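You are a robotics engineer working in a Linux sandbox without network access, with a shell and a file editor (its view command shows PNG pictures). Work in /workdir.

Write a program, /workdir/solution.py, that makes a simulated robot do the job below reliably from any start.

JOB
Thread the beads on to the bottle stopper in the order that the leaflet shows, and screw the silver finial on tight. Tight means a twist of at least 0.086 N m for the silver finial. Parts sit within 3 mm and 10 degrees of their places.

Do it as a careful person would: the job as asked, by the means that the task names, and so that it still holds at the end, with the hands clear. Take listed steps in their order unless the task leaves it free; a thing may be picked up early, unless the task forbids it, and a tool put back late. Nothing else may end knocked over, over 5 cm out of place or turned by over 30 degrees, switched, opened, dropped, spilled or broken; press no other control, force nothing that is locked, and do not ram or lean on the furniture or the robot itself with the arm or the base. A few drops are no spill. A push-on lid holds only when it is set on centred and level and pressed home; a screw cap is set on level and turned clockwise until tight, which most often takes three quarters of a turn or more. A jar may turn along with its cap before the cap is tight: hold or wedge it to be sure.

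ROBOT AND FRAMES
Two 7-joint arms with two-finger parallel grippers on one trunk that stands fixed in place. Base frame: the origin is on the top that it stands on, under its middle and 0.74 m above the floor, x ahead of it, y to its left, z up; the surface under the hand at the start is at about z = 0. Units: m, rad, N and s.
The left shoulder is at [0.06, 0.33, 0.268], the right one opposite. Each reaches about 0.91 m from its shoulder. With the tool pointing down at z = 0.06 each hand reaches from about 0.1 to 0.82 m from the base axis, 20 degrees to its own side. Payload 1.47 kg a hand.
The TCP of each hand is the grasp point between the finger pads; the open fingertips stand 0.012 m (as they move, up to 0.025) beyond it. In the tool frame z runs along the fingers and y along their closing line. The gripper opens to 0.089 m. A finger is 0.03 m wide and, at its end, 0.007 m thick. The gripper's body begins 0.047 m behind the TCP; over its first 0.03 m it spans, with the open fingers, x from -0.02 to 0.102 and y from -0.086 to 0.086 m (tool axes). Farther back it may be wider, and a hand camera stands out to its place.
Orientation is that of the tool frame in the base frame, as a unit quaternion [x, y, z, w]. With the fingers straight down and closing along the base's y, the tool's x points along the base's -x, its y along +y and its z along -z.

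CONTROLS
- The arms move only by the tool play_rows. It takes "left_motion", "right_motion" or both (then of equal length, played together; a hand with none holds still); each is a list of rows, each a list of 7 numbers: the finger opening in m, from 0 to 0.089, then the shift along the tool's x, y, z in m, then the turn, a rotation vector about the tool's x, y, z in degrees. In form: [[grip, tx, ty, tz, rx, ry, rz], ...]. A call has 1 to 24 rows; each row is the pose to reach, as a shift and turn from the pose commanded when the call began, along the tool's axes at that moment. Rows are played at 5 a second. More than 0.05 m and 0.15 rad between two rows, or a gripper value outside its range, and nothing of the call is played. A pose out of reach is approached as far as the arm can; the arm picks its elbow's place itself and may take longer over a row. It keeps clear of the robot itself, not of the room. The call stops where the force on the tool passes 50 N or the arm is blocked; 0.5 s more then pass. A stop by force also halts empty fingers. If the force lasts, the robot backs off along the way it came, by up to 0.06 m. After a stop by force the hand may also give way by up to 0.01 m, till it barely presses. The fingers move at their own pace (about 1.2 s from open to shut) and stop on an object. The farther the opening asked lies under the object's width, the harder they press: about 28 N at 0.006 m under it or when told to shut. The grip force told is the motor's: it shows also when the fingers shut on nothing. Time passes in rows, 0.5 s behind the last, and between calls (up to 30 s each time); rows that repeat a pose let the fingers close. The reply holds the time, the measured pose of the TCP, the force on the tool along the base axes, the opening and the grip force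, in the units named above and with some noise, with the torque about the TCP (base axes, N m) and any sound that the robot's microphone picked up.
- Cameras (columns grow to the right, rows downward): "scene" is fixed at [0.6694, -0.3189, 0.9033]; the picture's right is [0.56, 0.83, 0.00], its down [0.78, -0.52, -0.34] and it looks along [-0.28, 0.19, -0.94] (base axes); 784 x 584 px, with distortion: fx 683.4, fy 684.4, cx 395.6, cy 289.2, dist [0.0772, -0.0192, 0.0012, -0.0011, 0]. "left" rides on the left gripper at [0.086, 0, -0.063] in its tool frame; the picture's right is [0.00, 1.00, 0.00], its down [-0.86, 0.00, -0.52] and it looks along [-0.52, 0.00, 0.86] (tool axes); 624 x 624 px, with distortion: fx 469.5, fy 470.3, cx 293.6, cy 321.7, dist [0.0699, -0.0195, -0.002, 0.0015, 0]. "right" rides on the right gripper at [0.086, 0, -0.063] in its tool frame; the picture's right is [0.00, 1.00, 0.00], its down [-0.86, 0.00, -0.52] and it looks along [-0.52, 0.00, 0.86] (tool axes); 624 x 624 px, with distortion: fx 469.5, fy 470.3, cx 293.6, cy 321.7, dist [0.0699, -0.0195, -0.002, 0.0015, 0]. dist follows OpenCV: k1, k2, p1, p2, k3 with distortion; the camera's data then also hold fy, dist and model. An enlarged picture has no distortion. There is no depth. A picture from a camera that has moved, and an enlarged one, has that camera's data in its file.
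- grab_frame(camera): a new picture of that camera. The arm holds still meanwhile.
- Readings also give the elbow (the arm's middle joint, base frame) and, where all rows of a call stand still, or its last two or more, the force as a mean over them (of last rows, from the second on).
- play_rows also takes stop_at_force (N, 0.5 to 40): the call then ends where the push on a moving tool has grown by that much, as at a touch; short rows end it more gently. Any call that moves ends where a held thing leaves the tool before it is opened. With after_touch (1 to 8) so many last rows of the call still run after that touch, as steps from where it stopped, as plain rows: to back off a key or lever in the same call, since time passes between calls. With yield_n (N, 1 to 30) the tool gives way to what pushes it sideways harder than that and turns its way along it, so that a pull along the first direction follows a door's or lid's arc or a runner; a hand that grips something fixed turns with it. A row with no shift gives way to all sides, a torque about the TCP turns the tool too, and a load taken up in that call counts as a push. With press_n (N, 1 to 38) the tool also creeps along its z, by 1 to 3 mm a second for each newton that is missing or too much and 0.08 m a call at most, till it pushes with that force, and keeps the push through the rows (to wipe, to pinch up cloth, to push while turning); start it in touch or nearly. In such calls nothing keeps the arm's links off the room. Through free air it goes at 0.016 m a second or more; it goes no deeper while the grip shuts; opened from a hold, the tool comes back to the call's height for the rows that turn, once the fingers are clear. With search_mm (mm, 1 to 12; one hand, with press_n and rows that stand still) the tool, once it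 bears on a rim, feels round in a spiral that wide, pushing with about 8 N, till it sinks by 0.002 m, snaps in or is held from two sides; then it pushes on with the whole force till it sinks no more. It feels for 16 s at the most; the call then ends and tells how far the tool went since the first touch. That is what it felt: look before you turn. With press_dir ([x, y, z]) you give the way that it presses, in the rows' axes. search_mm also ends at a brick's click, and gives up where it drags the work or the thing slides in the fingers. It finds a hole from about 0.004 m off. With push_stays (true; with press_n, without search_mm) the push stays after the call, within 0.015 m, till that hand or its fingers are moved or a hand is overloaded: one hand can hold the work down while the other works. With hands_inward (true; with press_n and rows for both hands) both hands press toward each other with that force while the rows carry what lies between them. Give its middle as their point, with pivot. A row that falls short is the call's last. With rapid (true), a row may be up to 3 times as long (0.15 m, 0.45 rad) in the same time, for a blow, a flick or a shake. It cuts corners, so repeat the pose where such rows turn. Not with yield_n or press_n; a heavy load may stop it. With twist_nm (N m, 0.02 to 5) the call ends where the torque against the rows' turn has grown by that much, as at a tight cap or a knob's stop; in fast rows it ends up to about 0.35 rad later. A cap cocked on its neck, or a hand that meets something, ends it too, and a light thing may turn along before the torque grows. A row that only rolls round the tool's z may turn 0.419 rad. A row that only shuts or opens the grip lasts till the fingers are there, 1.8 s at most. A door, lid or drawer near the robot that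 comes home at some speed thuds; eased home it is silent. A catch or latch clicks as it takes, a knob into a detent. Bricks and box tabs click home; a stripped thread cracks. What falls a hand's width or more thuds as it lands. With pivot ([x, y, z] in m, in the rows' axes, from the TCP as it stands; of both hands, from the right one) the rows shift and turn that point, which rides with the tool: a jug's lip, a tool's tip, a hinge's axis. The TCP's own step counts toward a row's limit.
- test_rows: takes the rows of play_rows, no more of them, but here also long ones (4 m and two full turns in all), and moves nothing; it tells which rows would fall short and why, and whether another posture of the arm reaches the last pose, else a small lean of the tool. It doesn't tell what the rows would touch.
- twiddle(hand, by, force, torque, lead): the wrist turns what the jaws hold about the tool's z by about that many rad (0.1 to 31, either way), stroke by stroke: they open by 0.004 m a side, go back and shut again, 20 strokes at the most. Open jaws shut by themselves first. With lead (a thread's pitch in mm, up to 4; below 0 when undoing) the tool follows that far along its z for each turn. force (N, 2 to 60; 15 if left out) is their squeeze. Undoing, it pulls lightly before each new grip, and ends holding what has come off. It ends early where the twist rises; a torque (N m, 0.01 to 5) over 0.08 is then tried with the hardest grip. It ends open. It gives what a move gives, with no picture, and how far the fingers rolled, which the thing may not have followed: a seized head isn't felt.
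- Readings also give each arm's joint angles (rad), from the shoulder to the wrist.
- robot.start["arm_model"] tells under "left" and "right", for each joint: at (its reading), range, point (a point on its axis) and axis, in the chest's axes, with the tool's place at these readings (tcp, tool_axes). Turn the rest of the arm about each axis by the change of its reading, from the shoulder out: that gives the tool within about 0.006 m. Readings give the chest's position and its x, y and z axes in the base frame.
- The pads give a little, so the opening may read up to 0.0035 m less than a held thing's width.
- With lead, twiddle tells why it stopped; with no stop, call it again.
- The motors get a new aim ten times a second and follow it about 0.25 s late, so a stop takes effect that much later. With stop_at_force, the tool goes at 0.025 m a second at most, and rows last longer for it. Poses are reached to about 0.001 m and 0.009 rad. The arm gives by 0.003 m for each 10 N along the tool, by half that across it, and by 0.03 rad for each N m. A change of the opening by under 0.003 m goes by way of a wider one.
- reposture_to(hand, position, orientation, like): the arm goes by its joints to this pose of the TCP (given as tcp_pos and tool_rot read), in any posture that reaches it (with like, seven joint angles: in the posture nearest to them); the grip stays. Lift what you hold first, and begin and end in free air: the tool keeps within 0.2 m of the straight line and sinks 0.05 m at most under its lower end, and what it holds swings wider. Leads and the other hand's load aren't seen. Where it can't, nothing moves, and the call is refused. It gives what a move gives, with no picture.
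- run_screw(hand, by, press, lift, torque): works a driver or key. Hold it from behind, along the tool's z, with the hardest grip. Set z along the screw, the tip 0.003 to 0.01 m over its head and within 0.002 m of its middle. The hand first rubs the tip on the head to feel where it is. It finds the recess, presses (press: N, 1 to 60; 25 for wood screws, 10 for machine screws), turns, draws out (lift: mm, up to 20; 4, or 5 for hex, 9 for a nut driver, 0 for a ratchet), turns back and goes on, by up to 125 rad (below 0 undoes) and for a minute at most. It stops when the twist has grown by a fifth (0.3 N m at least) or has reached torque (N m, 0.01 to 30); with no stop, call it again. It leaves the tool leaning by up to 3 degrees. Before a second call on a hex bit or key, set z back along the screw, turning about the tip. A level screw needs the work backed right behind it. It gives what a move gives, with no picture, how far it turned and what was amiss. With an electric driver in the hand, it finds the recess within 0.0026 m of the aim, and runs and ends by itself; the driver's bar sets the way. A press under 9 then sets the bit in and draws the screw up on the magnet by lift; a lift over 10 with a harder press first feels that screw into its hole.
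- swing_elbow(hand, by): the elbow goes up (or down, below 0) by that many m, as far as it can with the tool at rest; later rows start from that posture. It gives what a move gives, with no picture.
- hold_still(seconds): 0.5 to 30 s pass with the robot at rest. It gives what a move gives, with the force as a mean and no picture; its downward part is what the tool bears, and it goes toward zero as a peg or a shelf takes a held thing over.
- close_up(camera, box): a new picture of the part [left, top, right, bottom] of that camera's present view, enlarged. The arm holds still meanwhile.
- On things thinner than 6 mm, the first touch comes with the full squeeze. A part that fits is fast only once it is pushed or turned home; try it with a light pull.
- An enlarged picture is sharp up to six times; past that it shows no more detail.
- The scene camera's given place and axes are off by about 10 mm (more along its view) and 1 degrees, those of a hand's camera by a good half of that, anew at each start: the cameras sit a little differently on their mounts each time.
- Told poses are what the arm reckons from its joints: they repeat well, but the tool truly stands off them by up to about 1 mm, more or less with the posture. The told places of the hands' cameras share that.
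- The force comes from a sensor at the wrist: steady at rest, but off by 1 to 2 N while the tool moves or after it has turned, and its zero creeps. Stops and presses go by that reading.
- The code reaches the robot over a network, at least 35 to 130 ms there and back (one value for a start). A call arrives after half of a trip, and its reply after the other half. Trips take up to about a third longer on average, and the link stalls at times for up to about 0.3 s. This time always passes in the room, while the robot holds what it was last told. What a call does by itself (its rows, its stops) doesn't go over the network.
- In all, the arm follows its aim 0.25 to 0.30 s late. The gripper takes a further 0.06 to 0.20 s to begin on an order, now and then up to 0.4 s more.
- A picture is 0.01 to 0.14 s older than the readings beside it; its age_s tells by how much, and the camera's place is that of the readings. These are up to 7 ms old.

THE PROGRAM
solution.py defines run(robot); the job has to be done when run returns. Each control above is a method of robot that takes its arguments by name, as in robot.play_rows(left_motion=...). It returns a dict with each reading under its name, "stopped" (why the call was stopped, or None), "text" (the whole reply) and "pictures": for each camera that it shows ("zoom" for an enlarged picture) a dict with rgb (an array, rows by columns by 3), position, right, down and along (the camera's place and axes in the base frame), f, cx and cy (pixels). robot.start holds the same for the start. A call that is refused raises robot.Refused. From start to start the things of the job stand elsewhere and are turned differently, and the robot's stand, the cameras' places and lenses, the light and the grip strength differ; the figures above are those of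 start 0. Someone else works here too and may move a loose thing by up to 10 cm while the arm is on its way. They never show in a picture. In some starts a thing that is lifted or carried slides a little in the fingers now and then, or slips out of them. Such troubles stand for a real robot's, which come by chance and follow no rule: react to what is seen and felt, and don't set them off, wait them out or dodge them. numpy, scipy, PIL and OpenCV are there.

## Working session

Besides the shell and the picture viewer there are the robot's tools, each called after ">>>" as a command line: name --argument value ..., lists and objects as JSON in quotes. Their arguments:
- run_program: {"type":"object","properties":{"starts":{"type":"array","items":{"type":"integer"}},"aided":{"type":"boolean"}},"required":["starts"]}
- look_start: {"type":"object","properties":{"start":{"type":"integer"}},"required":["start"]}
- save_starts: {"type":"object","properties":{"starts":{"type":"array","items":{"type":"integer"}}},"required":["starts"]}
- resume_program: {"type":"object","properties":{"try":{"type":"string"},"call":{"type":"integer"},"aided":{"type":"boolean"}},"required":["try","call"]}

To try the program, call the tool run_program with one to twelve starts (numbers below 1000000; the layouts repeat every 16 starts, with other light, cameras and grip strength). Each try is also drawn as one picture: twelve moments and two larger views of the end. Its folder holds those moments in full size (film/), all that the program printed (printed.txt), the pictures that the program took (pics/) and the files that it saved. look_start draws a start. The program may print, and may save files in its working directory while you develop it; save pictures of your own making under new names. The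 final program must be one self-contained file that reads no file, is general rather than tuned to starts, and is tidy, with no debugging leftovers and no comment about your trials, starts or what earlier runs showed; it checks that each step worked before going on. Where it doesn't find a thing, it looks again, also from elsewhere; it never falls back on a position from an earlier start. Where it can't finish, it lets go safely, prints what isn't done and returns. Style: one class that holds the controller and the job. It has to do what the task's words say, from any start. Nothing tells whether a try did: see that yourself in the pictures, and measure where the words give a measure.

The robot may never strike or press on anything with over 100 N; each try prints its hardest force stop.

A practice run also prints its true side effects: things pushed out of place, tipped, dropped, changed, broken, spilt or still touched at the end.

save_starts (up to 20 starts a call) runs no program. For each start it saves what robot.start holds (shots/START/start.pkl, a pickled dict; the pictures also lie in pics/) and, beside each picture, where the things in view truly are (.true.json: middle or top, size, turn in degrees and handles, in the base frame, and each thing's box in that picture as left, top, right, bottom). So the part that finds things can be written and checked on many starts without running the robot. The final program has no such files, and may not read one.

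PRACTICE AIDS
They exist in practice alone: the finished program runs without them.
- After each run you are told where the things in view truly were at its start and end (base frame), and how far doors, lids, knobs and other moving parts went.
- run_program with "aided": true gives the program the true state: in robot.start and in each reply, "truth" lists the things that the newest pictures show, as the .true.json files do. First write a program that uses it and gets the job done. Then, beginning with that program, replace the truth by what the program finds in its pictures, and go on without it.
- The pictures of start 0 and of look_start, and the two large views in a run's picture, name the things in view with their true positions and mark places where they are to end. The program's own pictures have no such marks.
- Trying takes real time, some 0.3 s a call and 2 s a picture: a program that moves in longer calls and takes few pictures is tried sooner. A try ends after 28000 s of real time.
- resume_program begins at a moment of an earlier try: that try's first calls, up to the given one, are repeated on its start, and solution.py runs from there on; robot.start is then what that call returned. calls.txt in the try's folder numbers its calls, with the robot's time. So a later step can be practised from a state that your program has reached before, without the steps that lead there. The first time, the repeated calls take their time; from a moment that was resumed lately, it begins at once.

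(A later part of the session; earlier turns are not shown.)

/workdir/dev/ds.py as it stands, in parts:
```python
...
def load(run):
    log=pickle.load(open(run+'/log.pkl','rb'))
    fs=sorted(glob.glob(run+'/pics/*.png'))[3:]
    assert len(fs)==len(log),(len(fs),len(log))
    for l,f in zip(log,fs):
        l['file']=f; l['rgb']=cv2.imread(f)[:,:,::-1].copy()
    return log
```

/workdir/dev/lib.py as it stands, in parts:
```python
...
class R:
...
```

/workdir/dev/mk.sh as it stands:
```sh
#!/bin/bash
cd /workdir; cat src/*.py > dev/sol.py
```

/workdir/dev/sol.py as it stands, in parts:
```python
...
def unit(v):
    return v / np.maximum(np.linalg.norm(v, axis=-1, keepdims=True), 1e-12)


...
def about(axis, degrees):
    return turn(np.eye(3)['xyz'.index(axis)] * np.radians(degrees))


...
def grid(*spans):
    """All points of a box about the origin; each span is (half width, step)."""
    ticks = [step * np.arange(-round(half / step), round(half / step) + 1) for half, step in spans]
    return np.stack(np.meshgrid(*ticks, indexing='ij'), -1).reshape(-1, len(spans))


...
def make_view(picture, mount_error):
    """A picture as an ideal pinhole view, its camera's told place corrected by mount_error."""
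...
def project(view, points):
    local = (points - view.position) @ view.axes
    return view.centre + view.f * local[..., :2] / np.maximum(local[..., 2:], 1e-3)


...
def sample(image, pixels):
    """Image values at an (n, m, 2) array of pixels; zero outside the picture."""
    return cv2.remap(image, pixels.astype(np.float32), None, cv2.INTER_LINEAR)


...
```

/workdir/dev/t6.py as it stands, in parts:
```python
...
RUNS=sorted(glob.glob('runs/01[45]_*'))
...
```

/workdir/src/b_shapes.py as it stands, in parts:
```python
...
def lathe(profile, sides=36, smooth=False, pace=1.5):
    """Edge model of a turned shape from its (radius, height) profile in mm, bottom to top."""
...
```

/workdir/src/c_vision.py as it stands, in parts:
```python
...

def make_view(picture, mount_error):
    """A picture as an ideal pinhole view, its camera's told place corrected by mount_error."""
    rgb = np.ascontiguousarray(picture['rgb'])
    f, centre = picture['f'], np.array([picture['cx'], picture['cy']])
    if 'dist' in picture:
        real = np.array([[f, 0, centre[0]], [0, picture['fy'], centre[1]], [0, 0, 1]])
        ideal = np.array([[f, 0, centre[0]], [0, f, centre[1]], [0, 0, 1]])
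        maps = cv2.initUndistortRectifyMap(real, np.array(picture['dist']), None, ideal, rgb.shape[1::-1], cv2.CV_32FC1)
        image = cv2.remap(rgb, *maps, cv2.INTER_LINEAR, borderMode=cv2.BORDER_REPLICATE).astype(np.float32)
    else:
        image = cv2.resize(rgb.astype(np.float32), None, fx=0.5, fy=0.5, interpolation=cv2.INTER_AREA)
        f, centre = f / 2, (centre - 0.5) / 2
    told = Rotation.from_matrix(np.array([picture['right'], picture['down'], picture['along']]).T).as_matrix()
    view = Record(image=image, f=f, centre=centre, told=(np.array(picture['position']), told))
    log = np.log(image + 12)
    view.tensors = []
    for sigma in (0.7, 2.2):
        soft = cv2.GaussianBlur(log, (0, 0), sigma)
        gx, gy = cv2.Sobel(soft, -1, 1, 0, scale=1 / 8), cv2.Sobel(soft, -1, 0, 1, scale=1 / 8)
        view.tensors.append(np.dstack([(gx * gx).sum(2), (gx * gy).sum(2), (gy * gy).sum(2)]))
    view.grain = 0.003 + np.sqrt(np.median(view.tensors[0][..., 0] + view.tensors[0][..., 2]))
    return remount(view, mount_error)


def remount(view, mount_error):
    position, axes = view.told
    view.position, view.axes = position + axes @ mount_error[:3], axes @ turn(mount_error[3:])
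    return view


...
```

View /workdir/pics/m1.png

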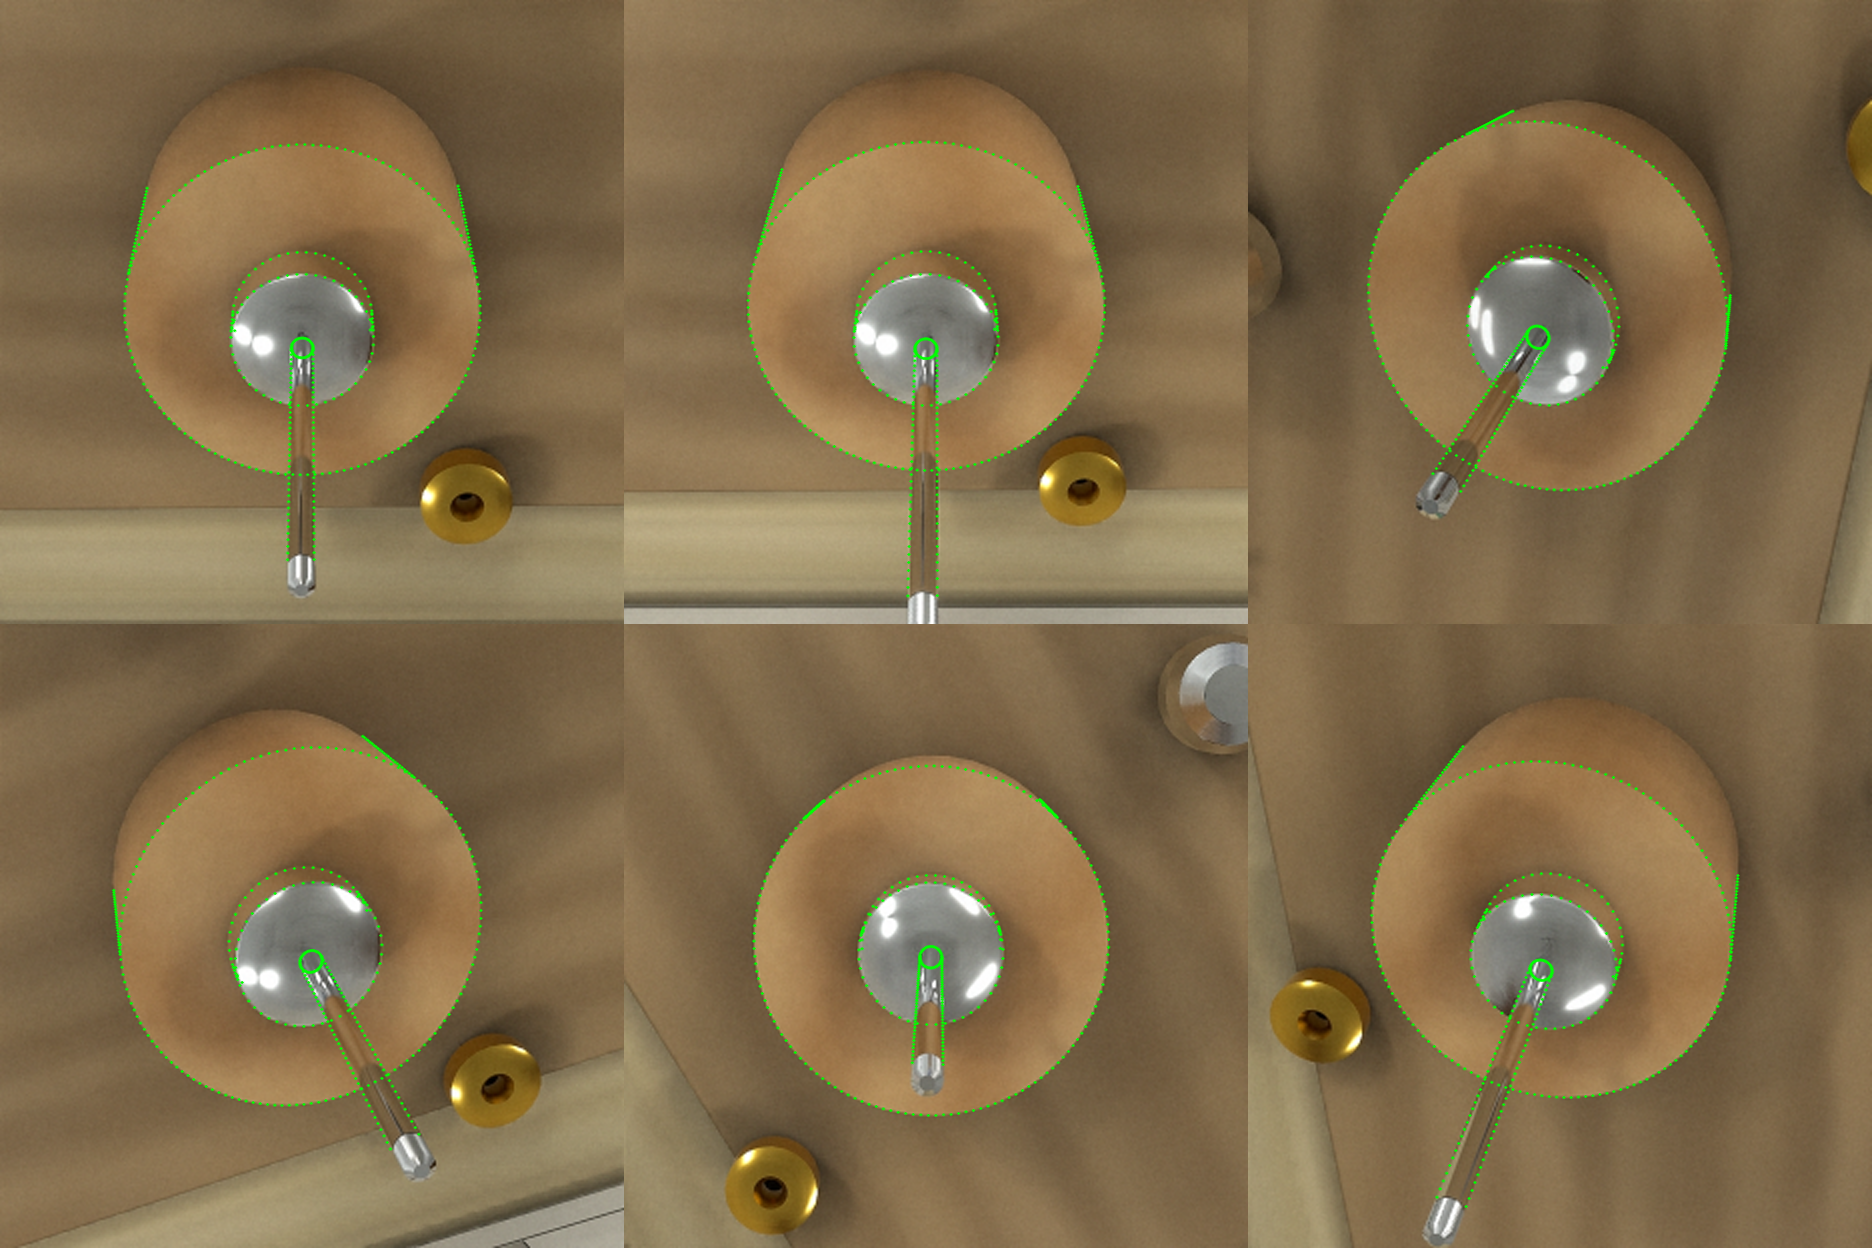

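```bash
cd /workdir && cat > dev/t7.py <<'EOF'
from t6 import *
from scipy.optimize import minimize
cal=pickle.load(open('dev/cal2.pkl','rb'))
D=[]
for run in RUNS:
    L=load(run)
    D.append([(make_view(l,cal[run,l['cam']]),l['T'],l['tag']) for l in L if l['tag'] in('near','far','leaf')])
def face(v,T,d,tilt,ys,ss):
    t=T['stopper']; R=about('z',t['yaw']-90); Y,S=np.meshgrid(ys,ss)
    P=np.stack([d-S*np.cos(np.radians(tilt)),Y,S*np.sin(np.radians(tilt))],-1)@R.T+[*t['centre'][:2],0]
    return sample(v.image,project(v,P))
ys=np.arange(-0.19,0.19,0.001); ss=np.arange(0.15,0.0,-0.001)
def cost(a):
    c=0
    for V in D[:16:2]:
        I=[cv2.GaussianBlur(face(v,V[-1][1],a[0]/1000,a[1],ys,ss).mean(2),(0,0),1.5) for v,T,g in V[3:]]
        for i,j in((0,2),(1,2),(0,1)):
            m=(cv2.erode(I[i],np.ones((9,9)))>35)&(cv2.erode(I[j],np.ones((9,9)))>35)
            if m.sum()>2000:
                f=lambda x:(x-cv2.GaussianBlur(x,(0,0),5))[m]
                c-=np.corrcoef(f(I[i]),f(I[j]))[0,1]
    return c
best=min(((cost((d,t)),d,t) for d in(85,90,95,100) for t in(54,57,60,63,66)));print(best)
r=minimize(cost,best[1:],method='Nelder-Mead',options=dict(xatol=0.1,fatol=0.01)); print(r.x,r.fun)
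ys=np.arange(-0.23,0.23,0.0005); ss=np.arange(0.33,-0.02,-0.0005)
A=np.median([face(v,V[-1][1] if i==5 else V[2][1],r.x[0]/1000,r.x[1],ys,ss) for V in D for i,(v,T,g) in enumerate(V) if g=='leaf'],axis=0)
X,Y=np.meshgrid(np.arange(-0.11,0.11,0.0005),np.arange(-0.23,0.23,0.0005),indexing='ij')
B=[]
for V in D:
    for v,T,g in V:
        if g=='leaf': continue
        b=sample(v.image,project(v,np.stack([X+T['bead']['centre'][0],Y+T['bead']['centre'][1],X*0+0.010],-1))); b[b.mean(2)<45]=np.nan; B.append(b/np.nanmedian(b,axis=(0,1))*[170,140,110])
B=np.nanmedian(B,axis=0); B=(B-[170,140,110])*2.5+128
cv2.imwrite('pics/m1.png',np.vstack([A,B])[:,:,::-1].clip(0,255))
EOF
python dev/t7.py 2>&1 | grep -v Warn
```

```text
(no output)
```

View /workdir/pics/m1.png

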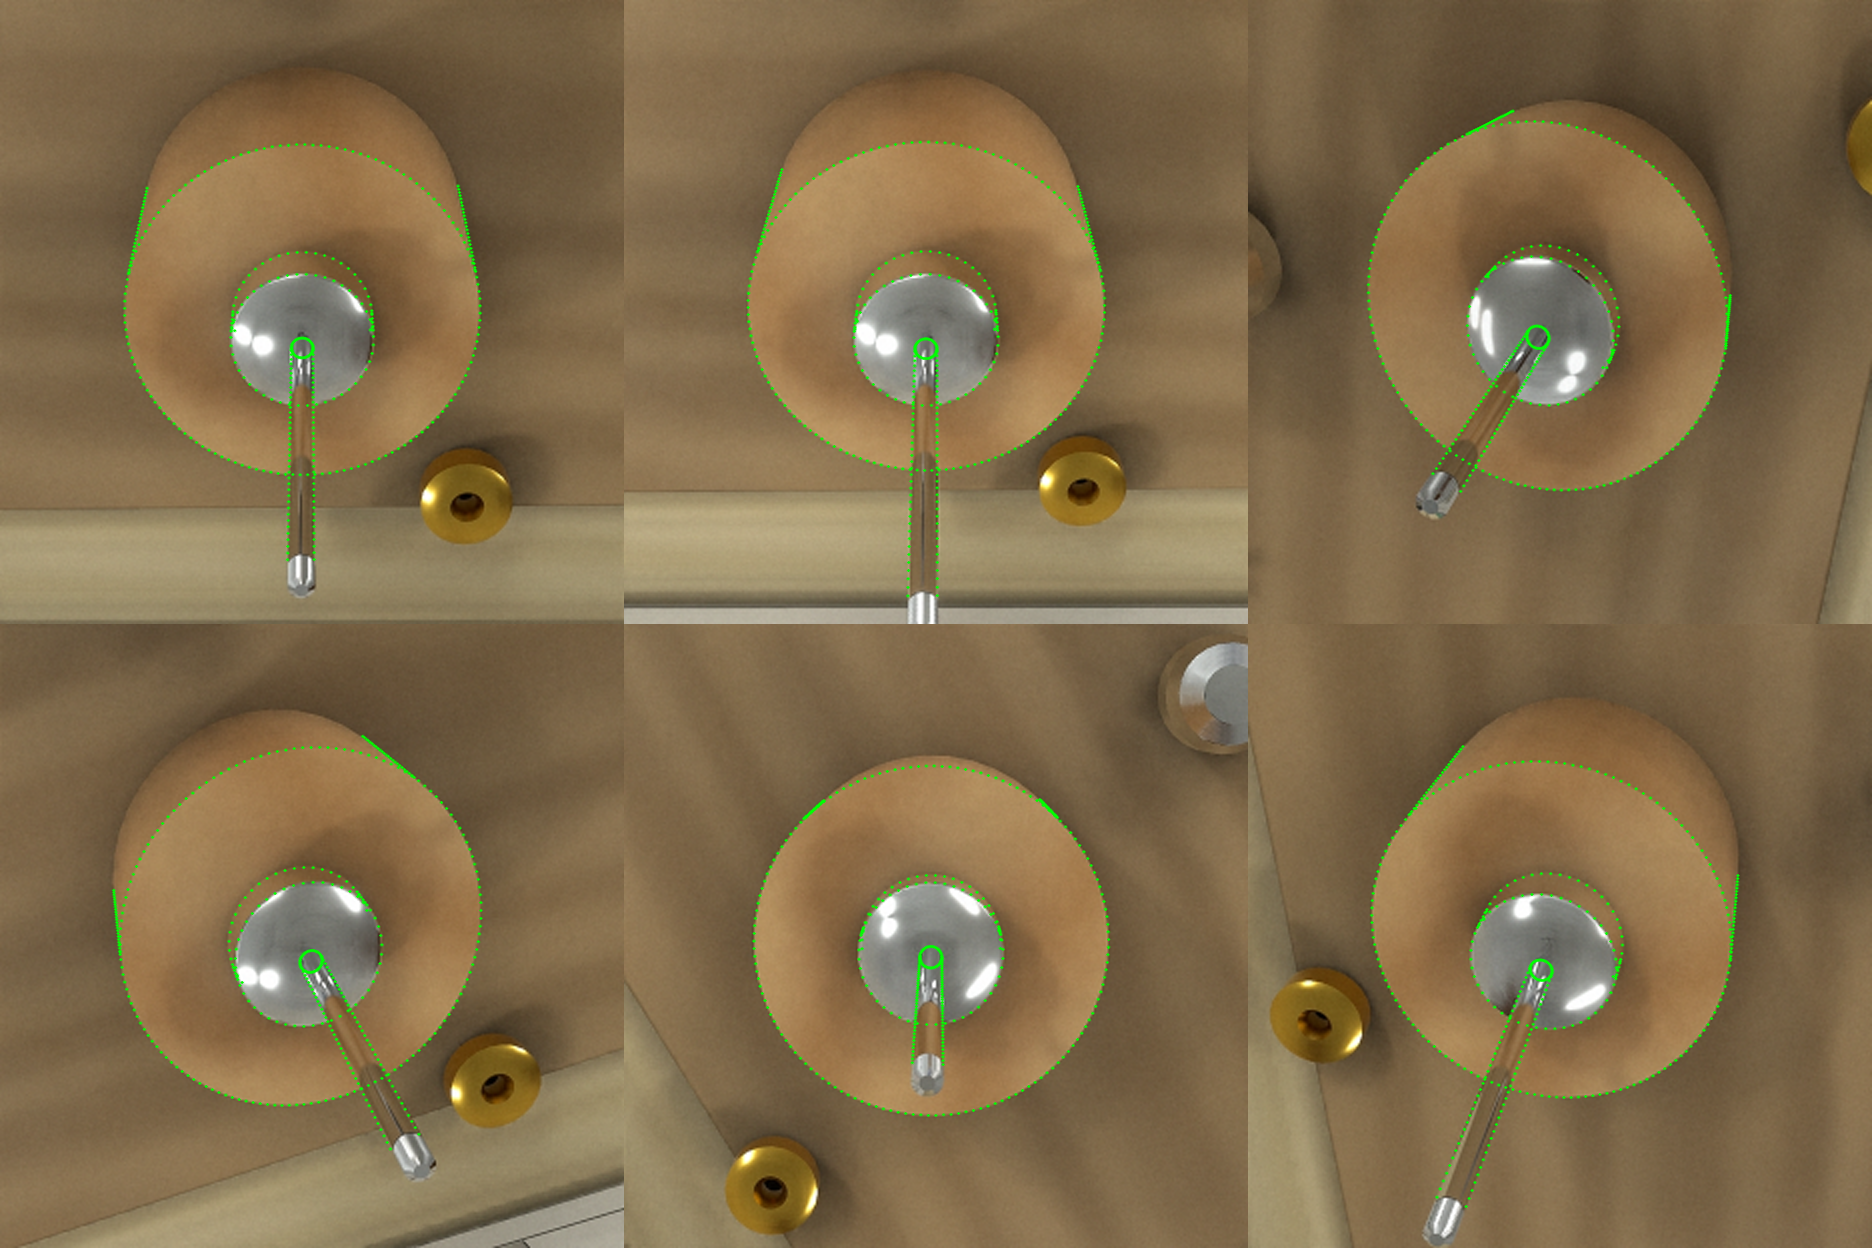

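```bash
cd /workdir && python - <<'EOF'
s=open('src/c_vision.py').read()
a=s.index("def make_view"); b=s.index("def remount")
s=s[:a]+'''def make_view(picture, mount_error):
    """A picture as an ideal pinhole view, its camera's told place corrected by mount_error."""
    rgb = np.ascontiguousarray(picture['rgb'])
    f, centre = picture['f'], np.array([picture['cx'], picture['cy']])
    if 'dist' in picture:
        real = np.array([[f, 0, centre[0]], [0, picture['fy'], centre[1]], [0, 0, 1]])
        ideal = np.array([[f, 0, centre[0]], [0, f, centre[1]], [0, 0, 1]])
        maps = cv2.initUndistortRectifyMap(real, np.array(picture['dist']), None, ideal, rgb.shape[1::-1], cv2.CV_32FC1)
        view = Record(image=cv2.remap(rgb, *maps, cv2.INTER_LINEAR, borderMode=cv2.BORDER_REPLICATE), f=f, centre=centre)
    else:
        image = cv2.resize(rgb.astype(np.float32), None, fx=0.5, fy=0.5, interpolation=cv2.INTER_AREA)
        view = Record(image=image, f=f / 2, centre=(centre - 0.5) / 2, tensors=[])
        for sigma in (0.7, 2.2):
            soft = cv2.GaussianBlur(np.log(image + 12), (0, 0), sigma)
            gx, gy = cv2.Sobel(soft, -1, 1, 0, scale=1 / 8), cv2.Sobel(soft, -1, 0, 1, scale=1 / 8)
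            view.tensors.append(np.dstack([(gx * gx).sum(2), (gx * gy).sum(2), (gy * gy).sum(2)]))
        view.grain = 0.003 + np.sqrt(np.median(view.tensors[0][..., 0] + view.tensors[0][..., 2]))
    axes = Rotation.from_matrix(np.array([picture['right'], picture['down'], picture['along']]).T).as_matrix()
    view.told = np.array(picture['position']), axes
    return remount(view, mount_error)


'''+s[b:]
open('src/c_vision.py','w').write(s)
open('src/b_shapes.py','a').write("STAND = lathe([(34.1, -50), (34.1, -49.5), (34.1, 0), (13.35, 0), (13.35, 10.9), (0, 13)], sides=48, pace=3)\n")
EOF
dev/mk.sh; sed -i 's/project(v,P))$/project(v,P)).astype(np.float32)/; s/X\*0+0.010\],-1)));/X*0+0.010],-1))).astype(np.float32);/; s/^for V in D:$/for V in D[::2]:/' dev/t7.py; python dev/t7.py 2>&1 | grep -v Warn; ls -la pics/m1.png
```

```text
[ WARN:0@19.631] global loadsave.cpp:1063 imwrite_ Unsupported depth image for selected encoder is fallbacked to CV_8U.
(np.float64(-16.0277059108969), 100, 60)
[99.15 59.72] -16.39055168512971
-rw-r--r-- 1 agent agent 1200572 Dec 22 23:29 pics/m1.png
```

View /workdir/pics/m1.png

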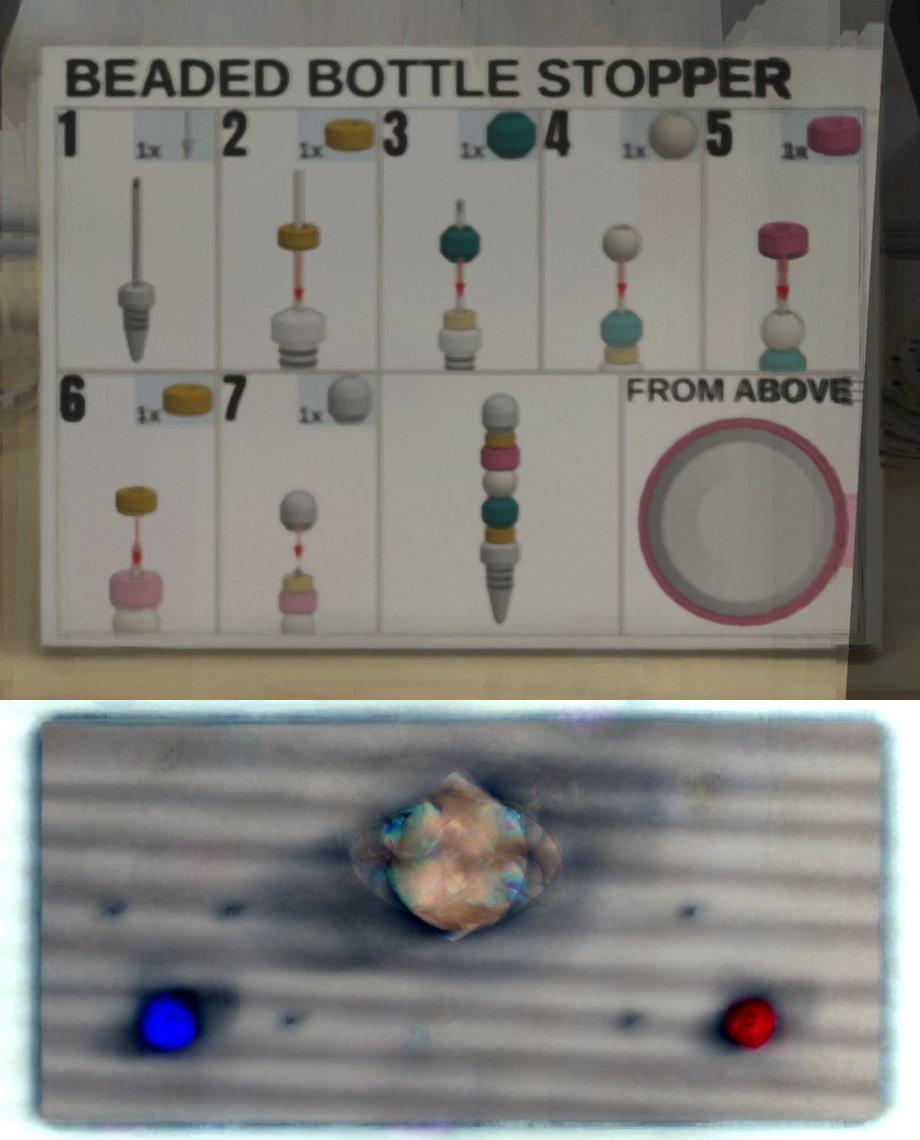

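```bash
cd /workdir && cat > dev/t8.py <<'EOF'
from t6 import *
cal=pickle.load(open('dev/cal2.pkl','rb'))
def chroma(im):
    l=np.log(im.astype(np.float32)+6); return np.stack([l[...,0]-l[...,1],l[...,2]-l[...,1]],-1)
img=np.full((900,1800,3),30,np.uint8)
COL={'gold':(0,200,255),'teal':(200,200,0),'whit':(255,255,255),'pink':(200,100,255),'silv':(255,140,60),'red':(0,0,255),'purp':(255,0,160),'table':(120,220,220),'board':(40,80,140),'holder':(0,120,255),'floor':(80,200,80),'paper':(150,150,150)}
def put(k,pts,r=1):
    for p in np.atleast_2d(pts):
        cv2.circle(img,(int(450+p[0]*250),int(450-p[1]*250)),r,COL[k],-1)
        q=(int(1350+p[0]*900),int(550-p[1]*900))
        if q[0]>900: cv2.circle(img,q,r,COL[k],-1)
rng=np.random.default_rng(0); M={}
for run in RUNS:
    L=load(run); T=L[-1]['T']
    for l in L:
        if l['tag'] not in('near','far'): continue
        v=make_view(l,cal[run,l['cam']]); C=chroma(cv2.GaussianBlur(v.image,(0,0),1))
        def at(P):
            px=project(v,P); f=(px-v.centre)/v.f; ok=(px>3).all(1)&(px<620).all(1)&~((f[:,1]>0.13)&(abs(f[:,0])>0.29)); px=px[ok].astype(int); return C[px[:,1],px[:,0]]
        b=np.array(T['bead']['centre'])*[1,1,0]
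        ref=np.median(at(b+grid((0.09,0.01),(0.2,0.01),(0,1))+[0,0,0.008]),axis=0)
        S={'board':at(b+[0.07,0,0.008]+rng.uniform(-1,1,(6,3))*[0.02,0.06,0]),'table':at(np.array([0.45,0.4*np.sign(v.position[1]),0])+rng.uniform(-1,1,(8,3))*[0.15,0.05,0]),
           'floor':at(np.array([0.66,0,0])+rng.uniform(-1,1,(6,3))*[0.02,0.3,0]),'holder':at(b+[-0.03,0,0.058]+0.025*unit(rng.normal(size=(4,3))*[1,1,0])),'paper':at(np.array([0.23,0,0.08])+rng.uniform(-1,1,(4,3))*[0,0.1,0])}
        for k,c in S.items(): put(k,c-ref,1); M.setdefault(k,[]).extend(c-ref)
        for k,t in T.items():
            if k[:4] in COL:
                c=at(np.array(t['centre'])+grid((0.007,0.002),(0.007,0.002),(0,1)))
                if len(c)>60: put(k[:4],np.median(c,0)-ref,3); M.setdefault(k[:4],[]).append(np.median(c,0)-ref)
        M.setdefault('ref',[]).append(ref)
for k,c in M.items(): print(k,np.median(c,0),np.percentile(c,5,0),np.percentile(c,95,0))
cv2.imwrite('pics/m1.png',img)
EOF
python dev/t8.py
```

```text
board [-0.  0.] [-0.03 -0.03] [0.03 0.19]
table [-0.1   0.08] [-0.11  0.03] [-0.09  0.11]
floor [-0.16  0.13] [-0.17  0.11] [-0.15  0.15]
holder [ 0.06 -0.06] [ 0.02 -0.11] [ 0.09 -0.01]
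paper [-0.16  0.23] [-0.17  0.21] [0.05 0.27]
teal [-1.2  0.3] [-1.32  0.28] [-1.05  0.31]
gold [ 0.04 -0.65] [ 0.02 -0.72] [ 0.07 -0.49]
silv [-0.18  0.27] [-0.19  0.22] [-0.14  0.29]
red [0.96 0.3 ] [0.88 0.27] [1.02 0.31]
ref [ 0.19 -0.28] [ 0.12 -0.39] [ 0.24 -0.23]
pink [0.39 0.53] [0.37 0.52] [0.41 0.55]
whit [-0.15  0.22] [-0.16  0.19] [-0.12  0.24]
purp [0.23 1.03] [0.17 0.95] [0.27 1.08]
```

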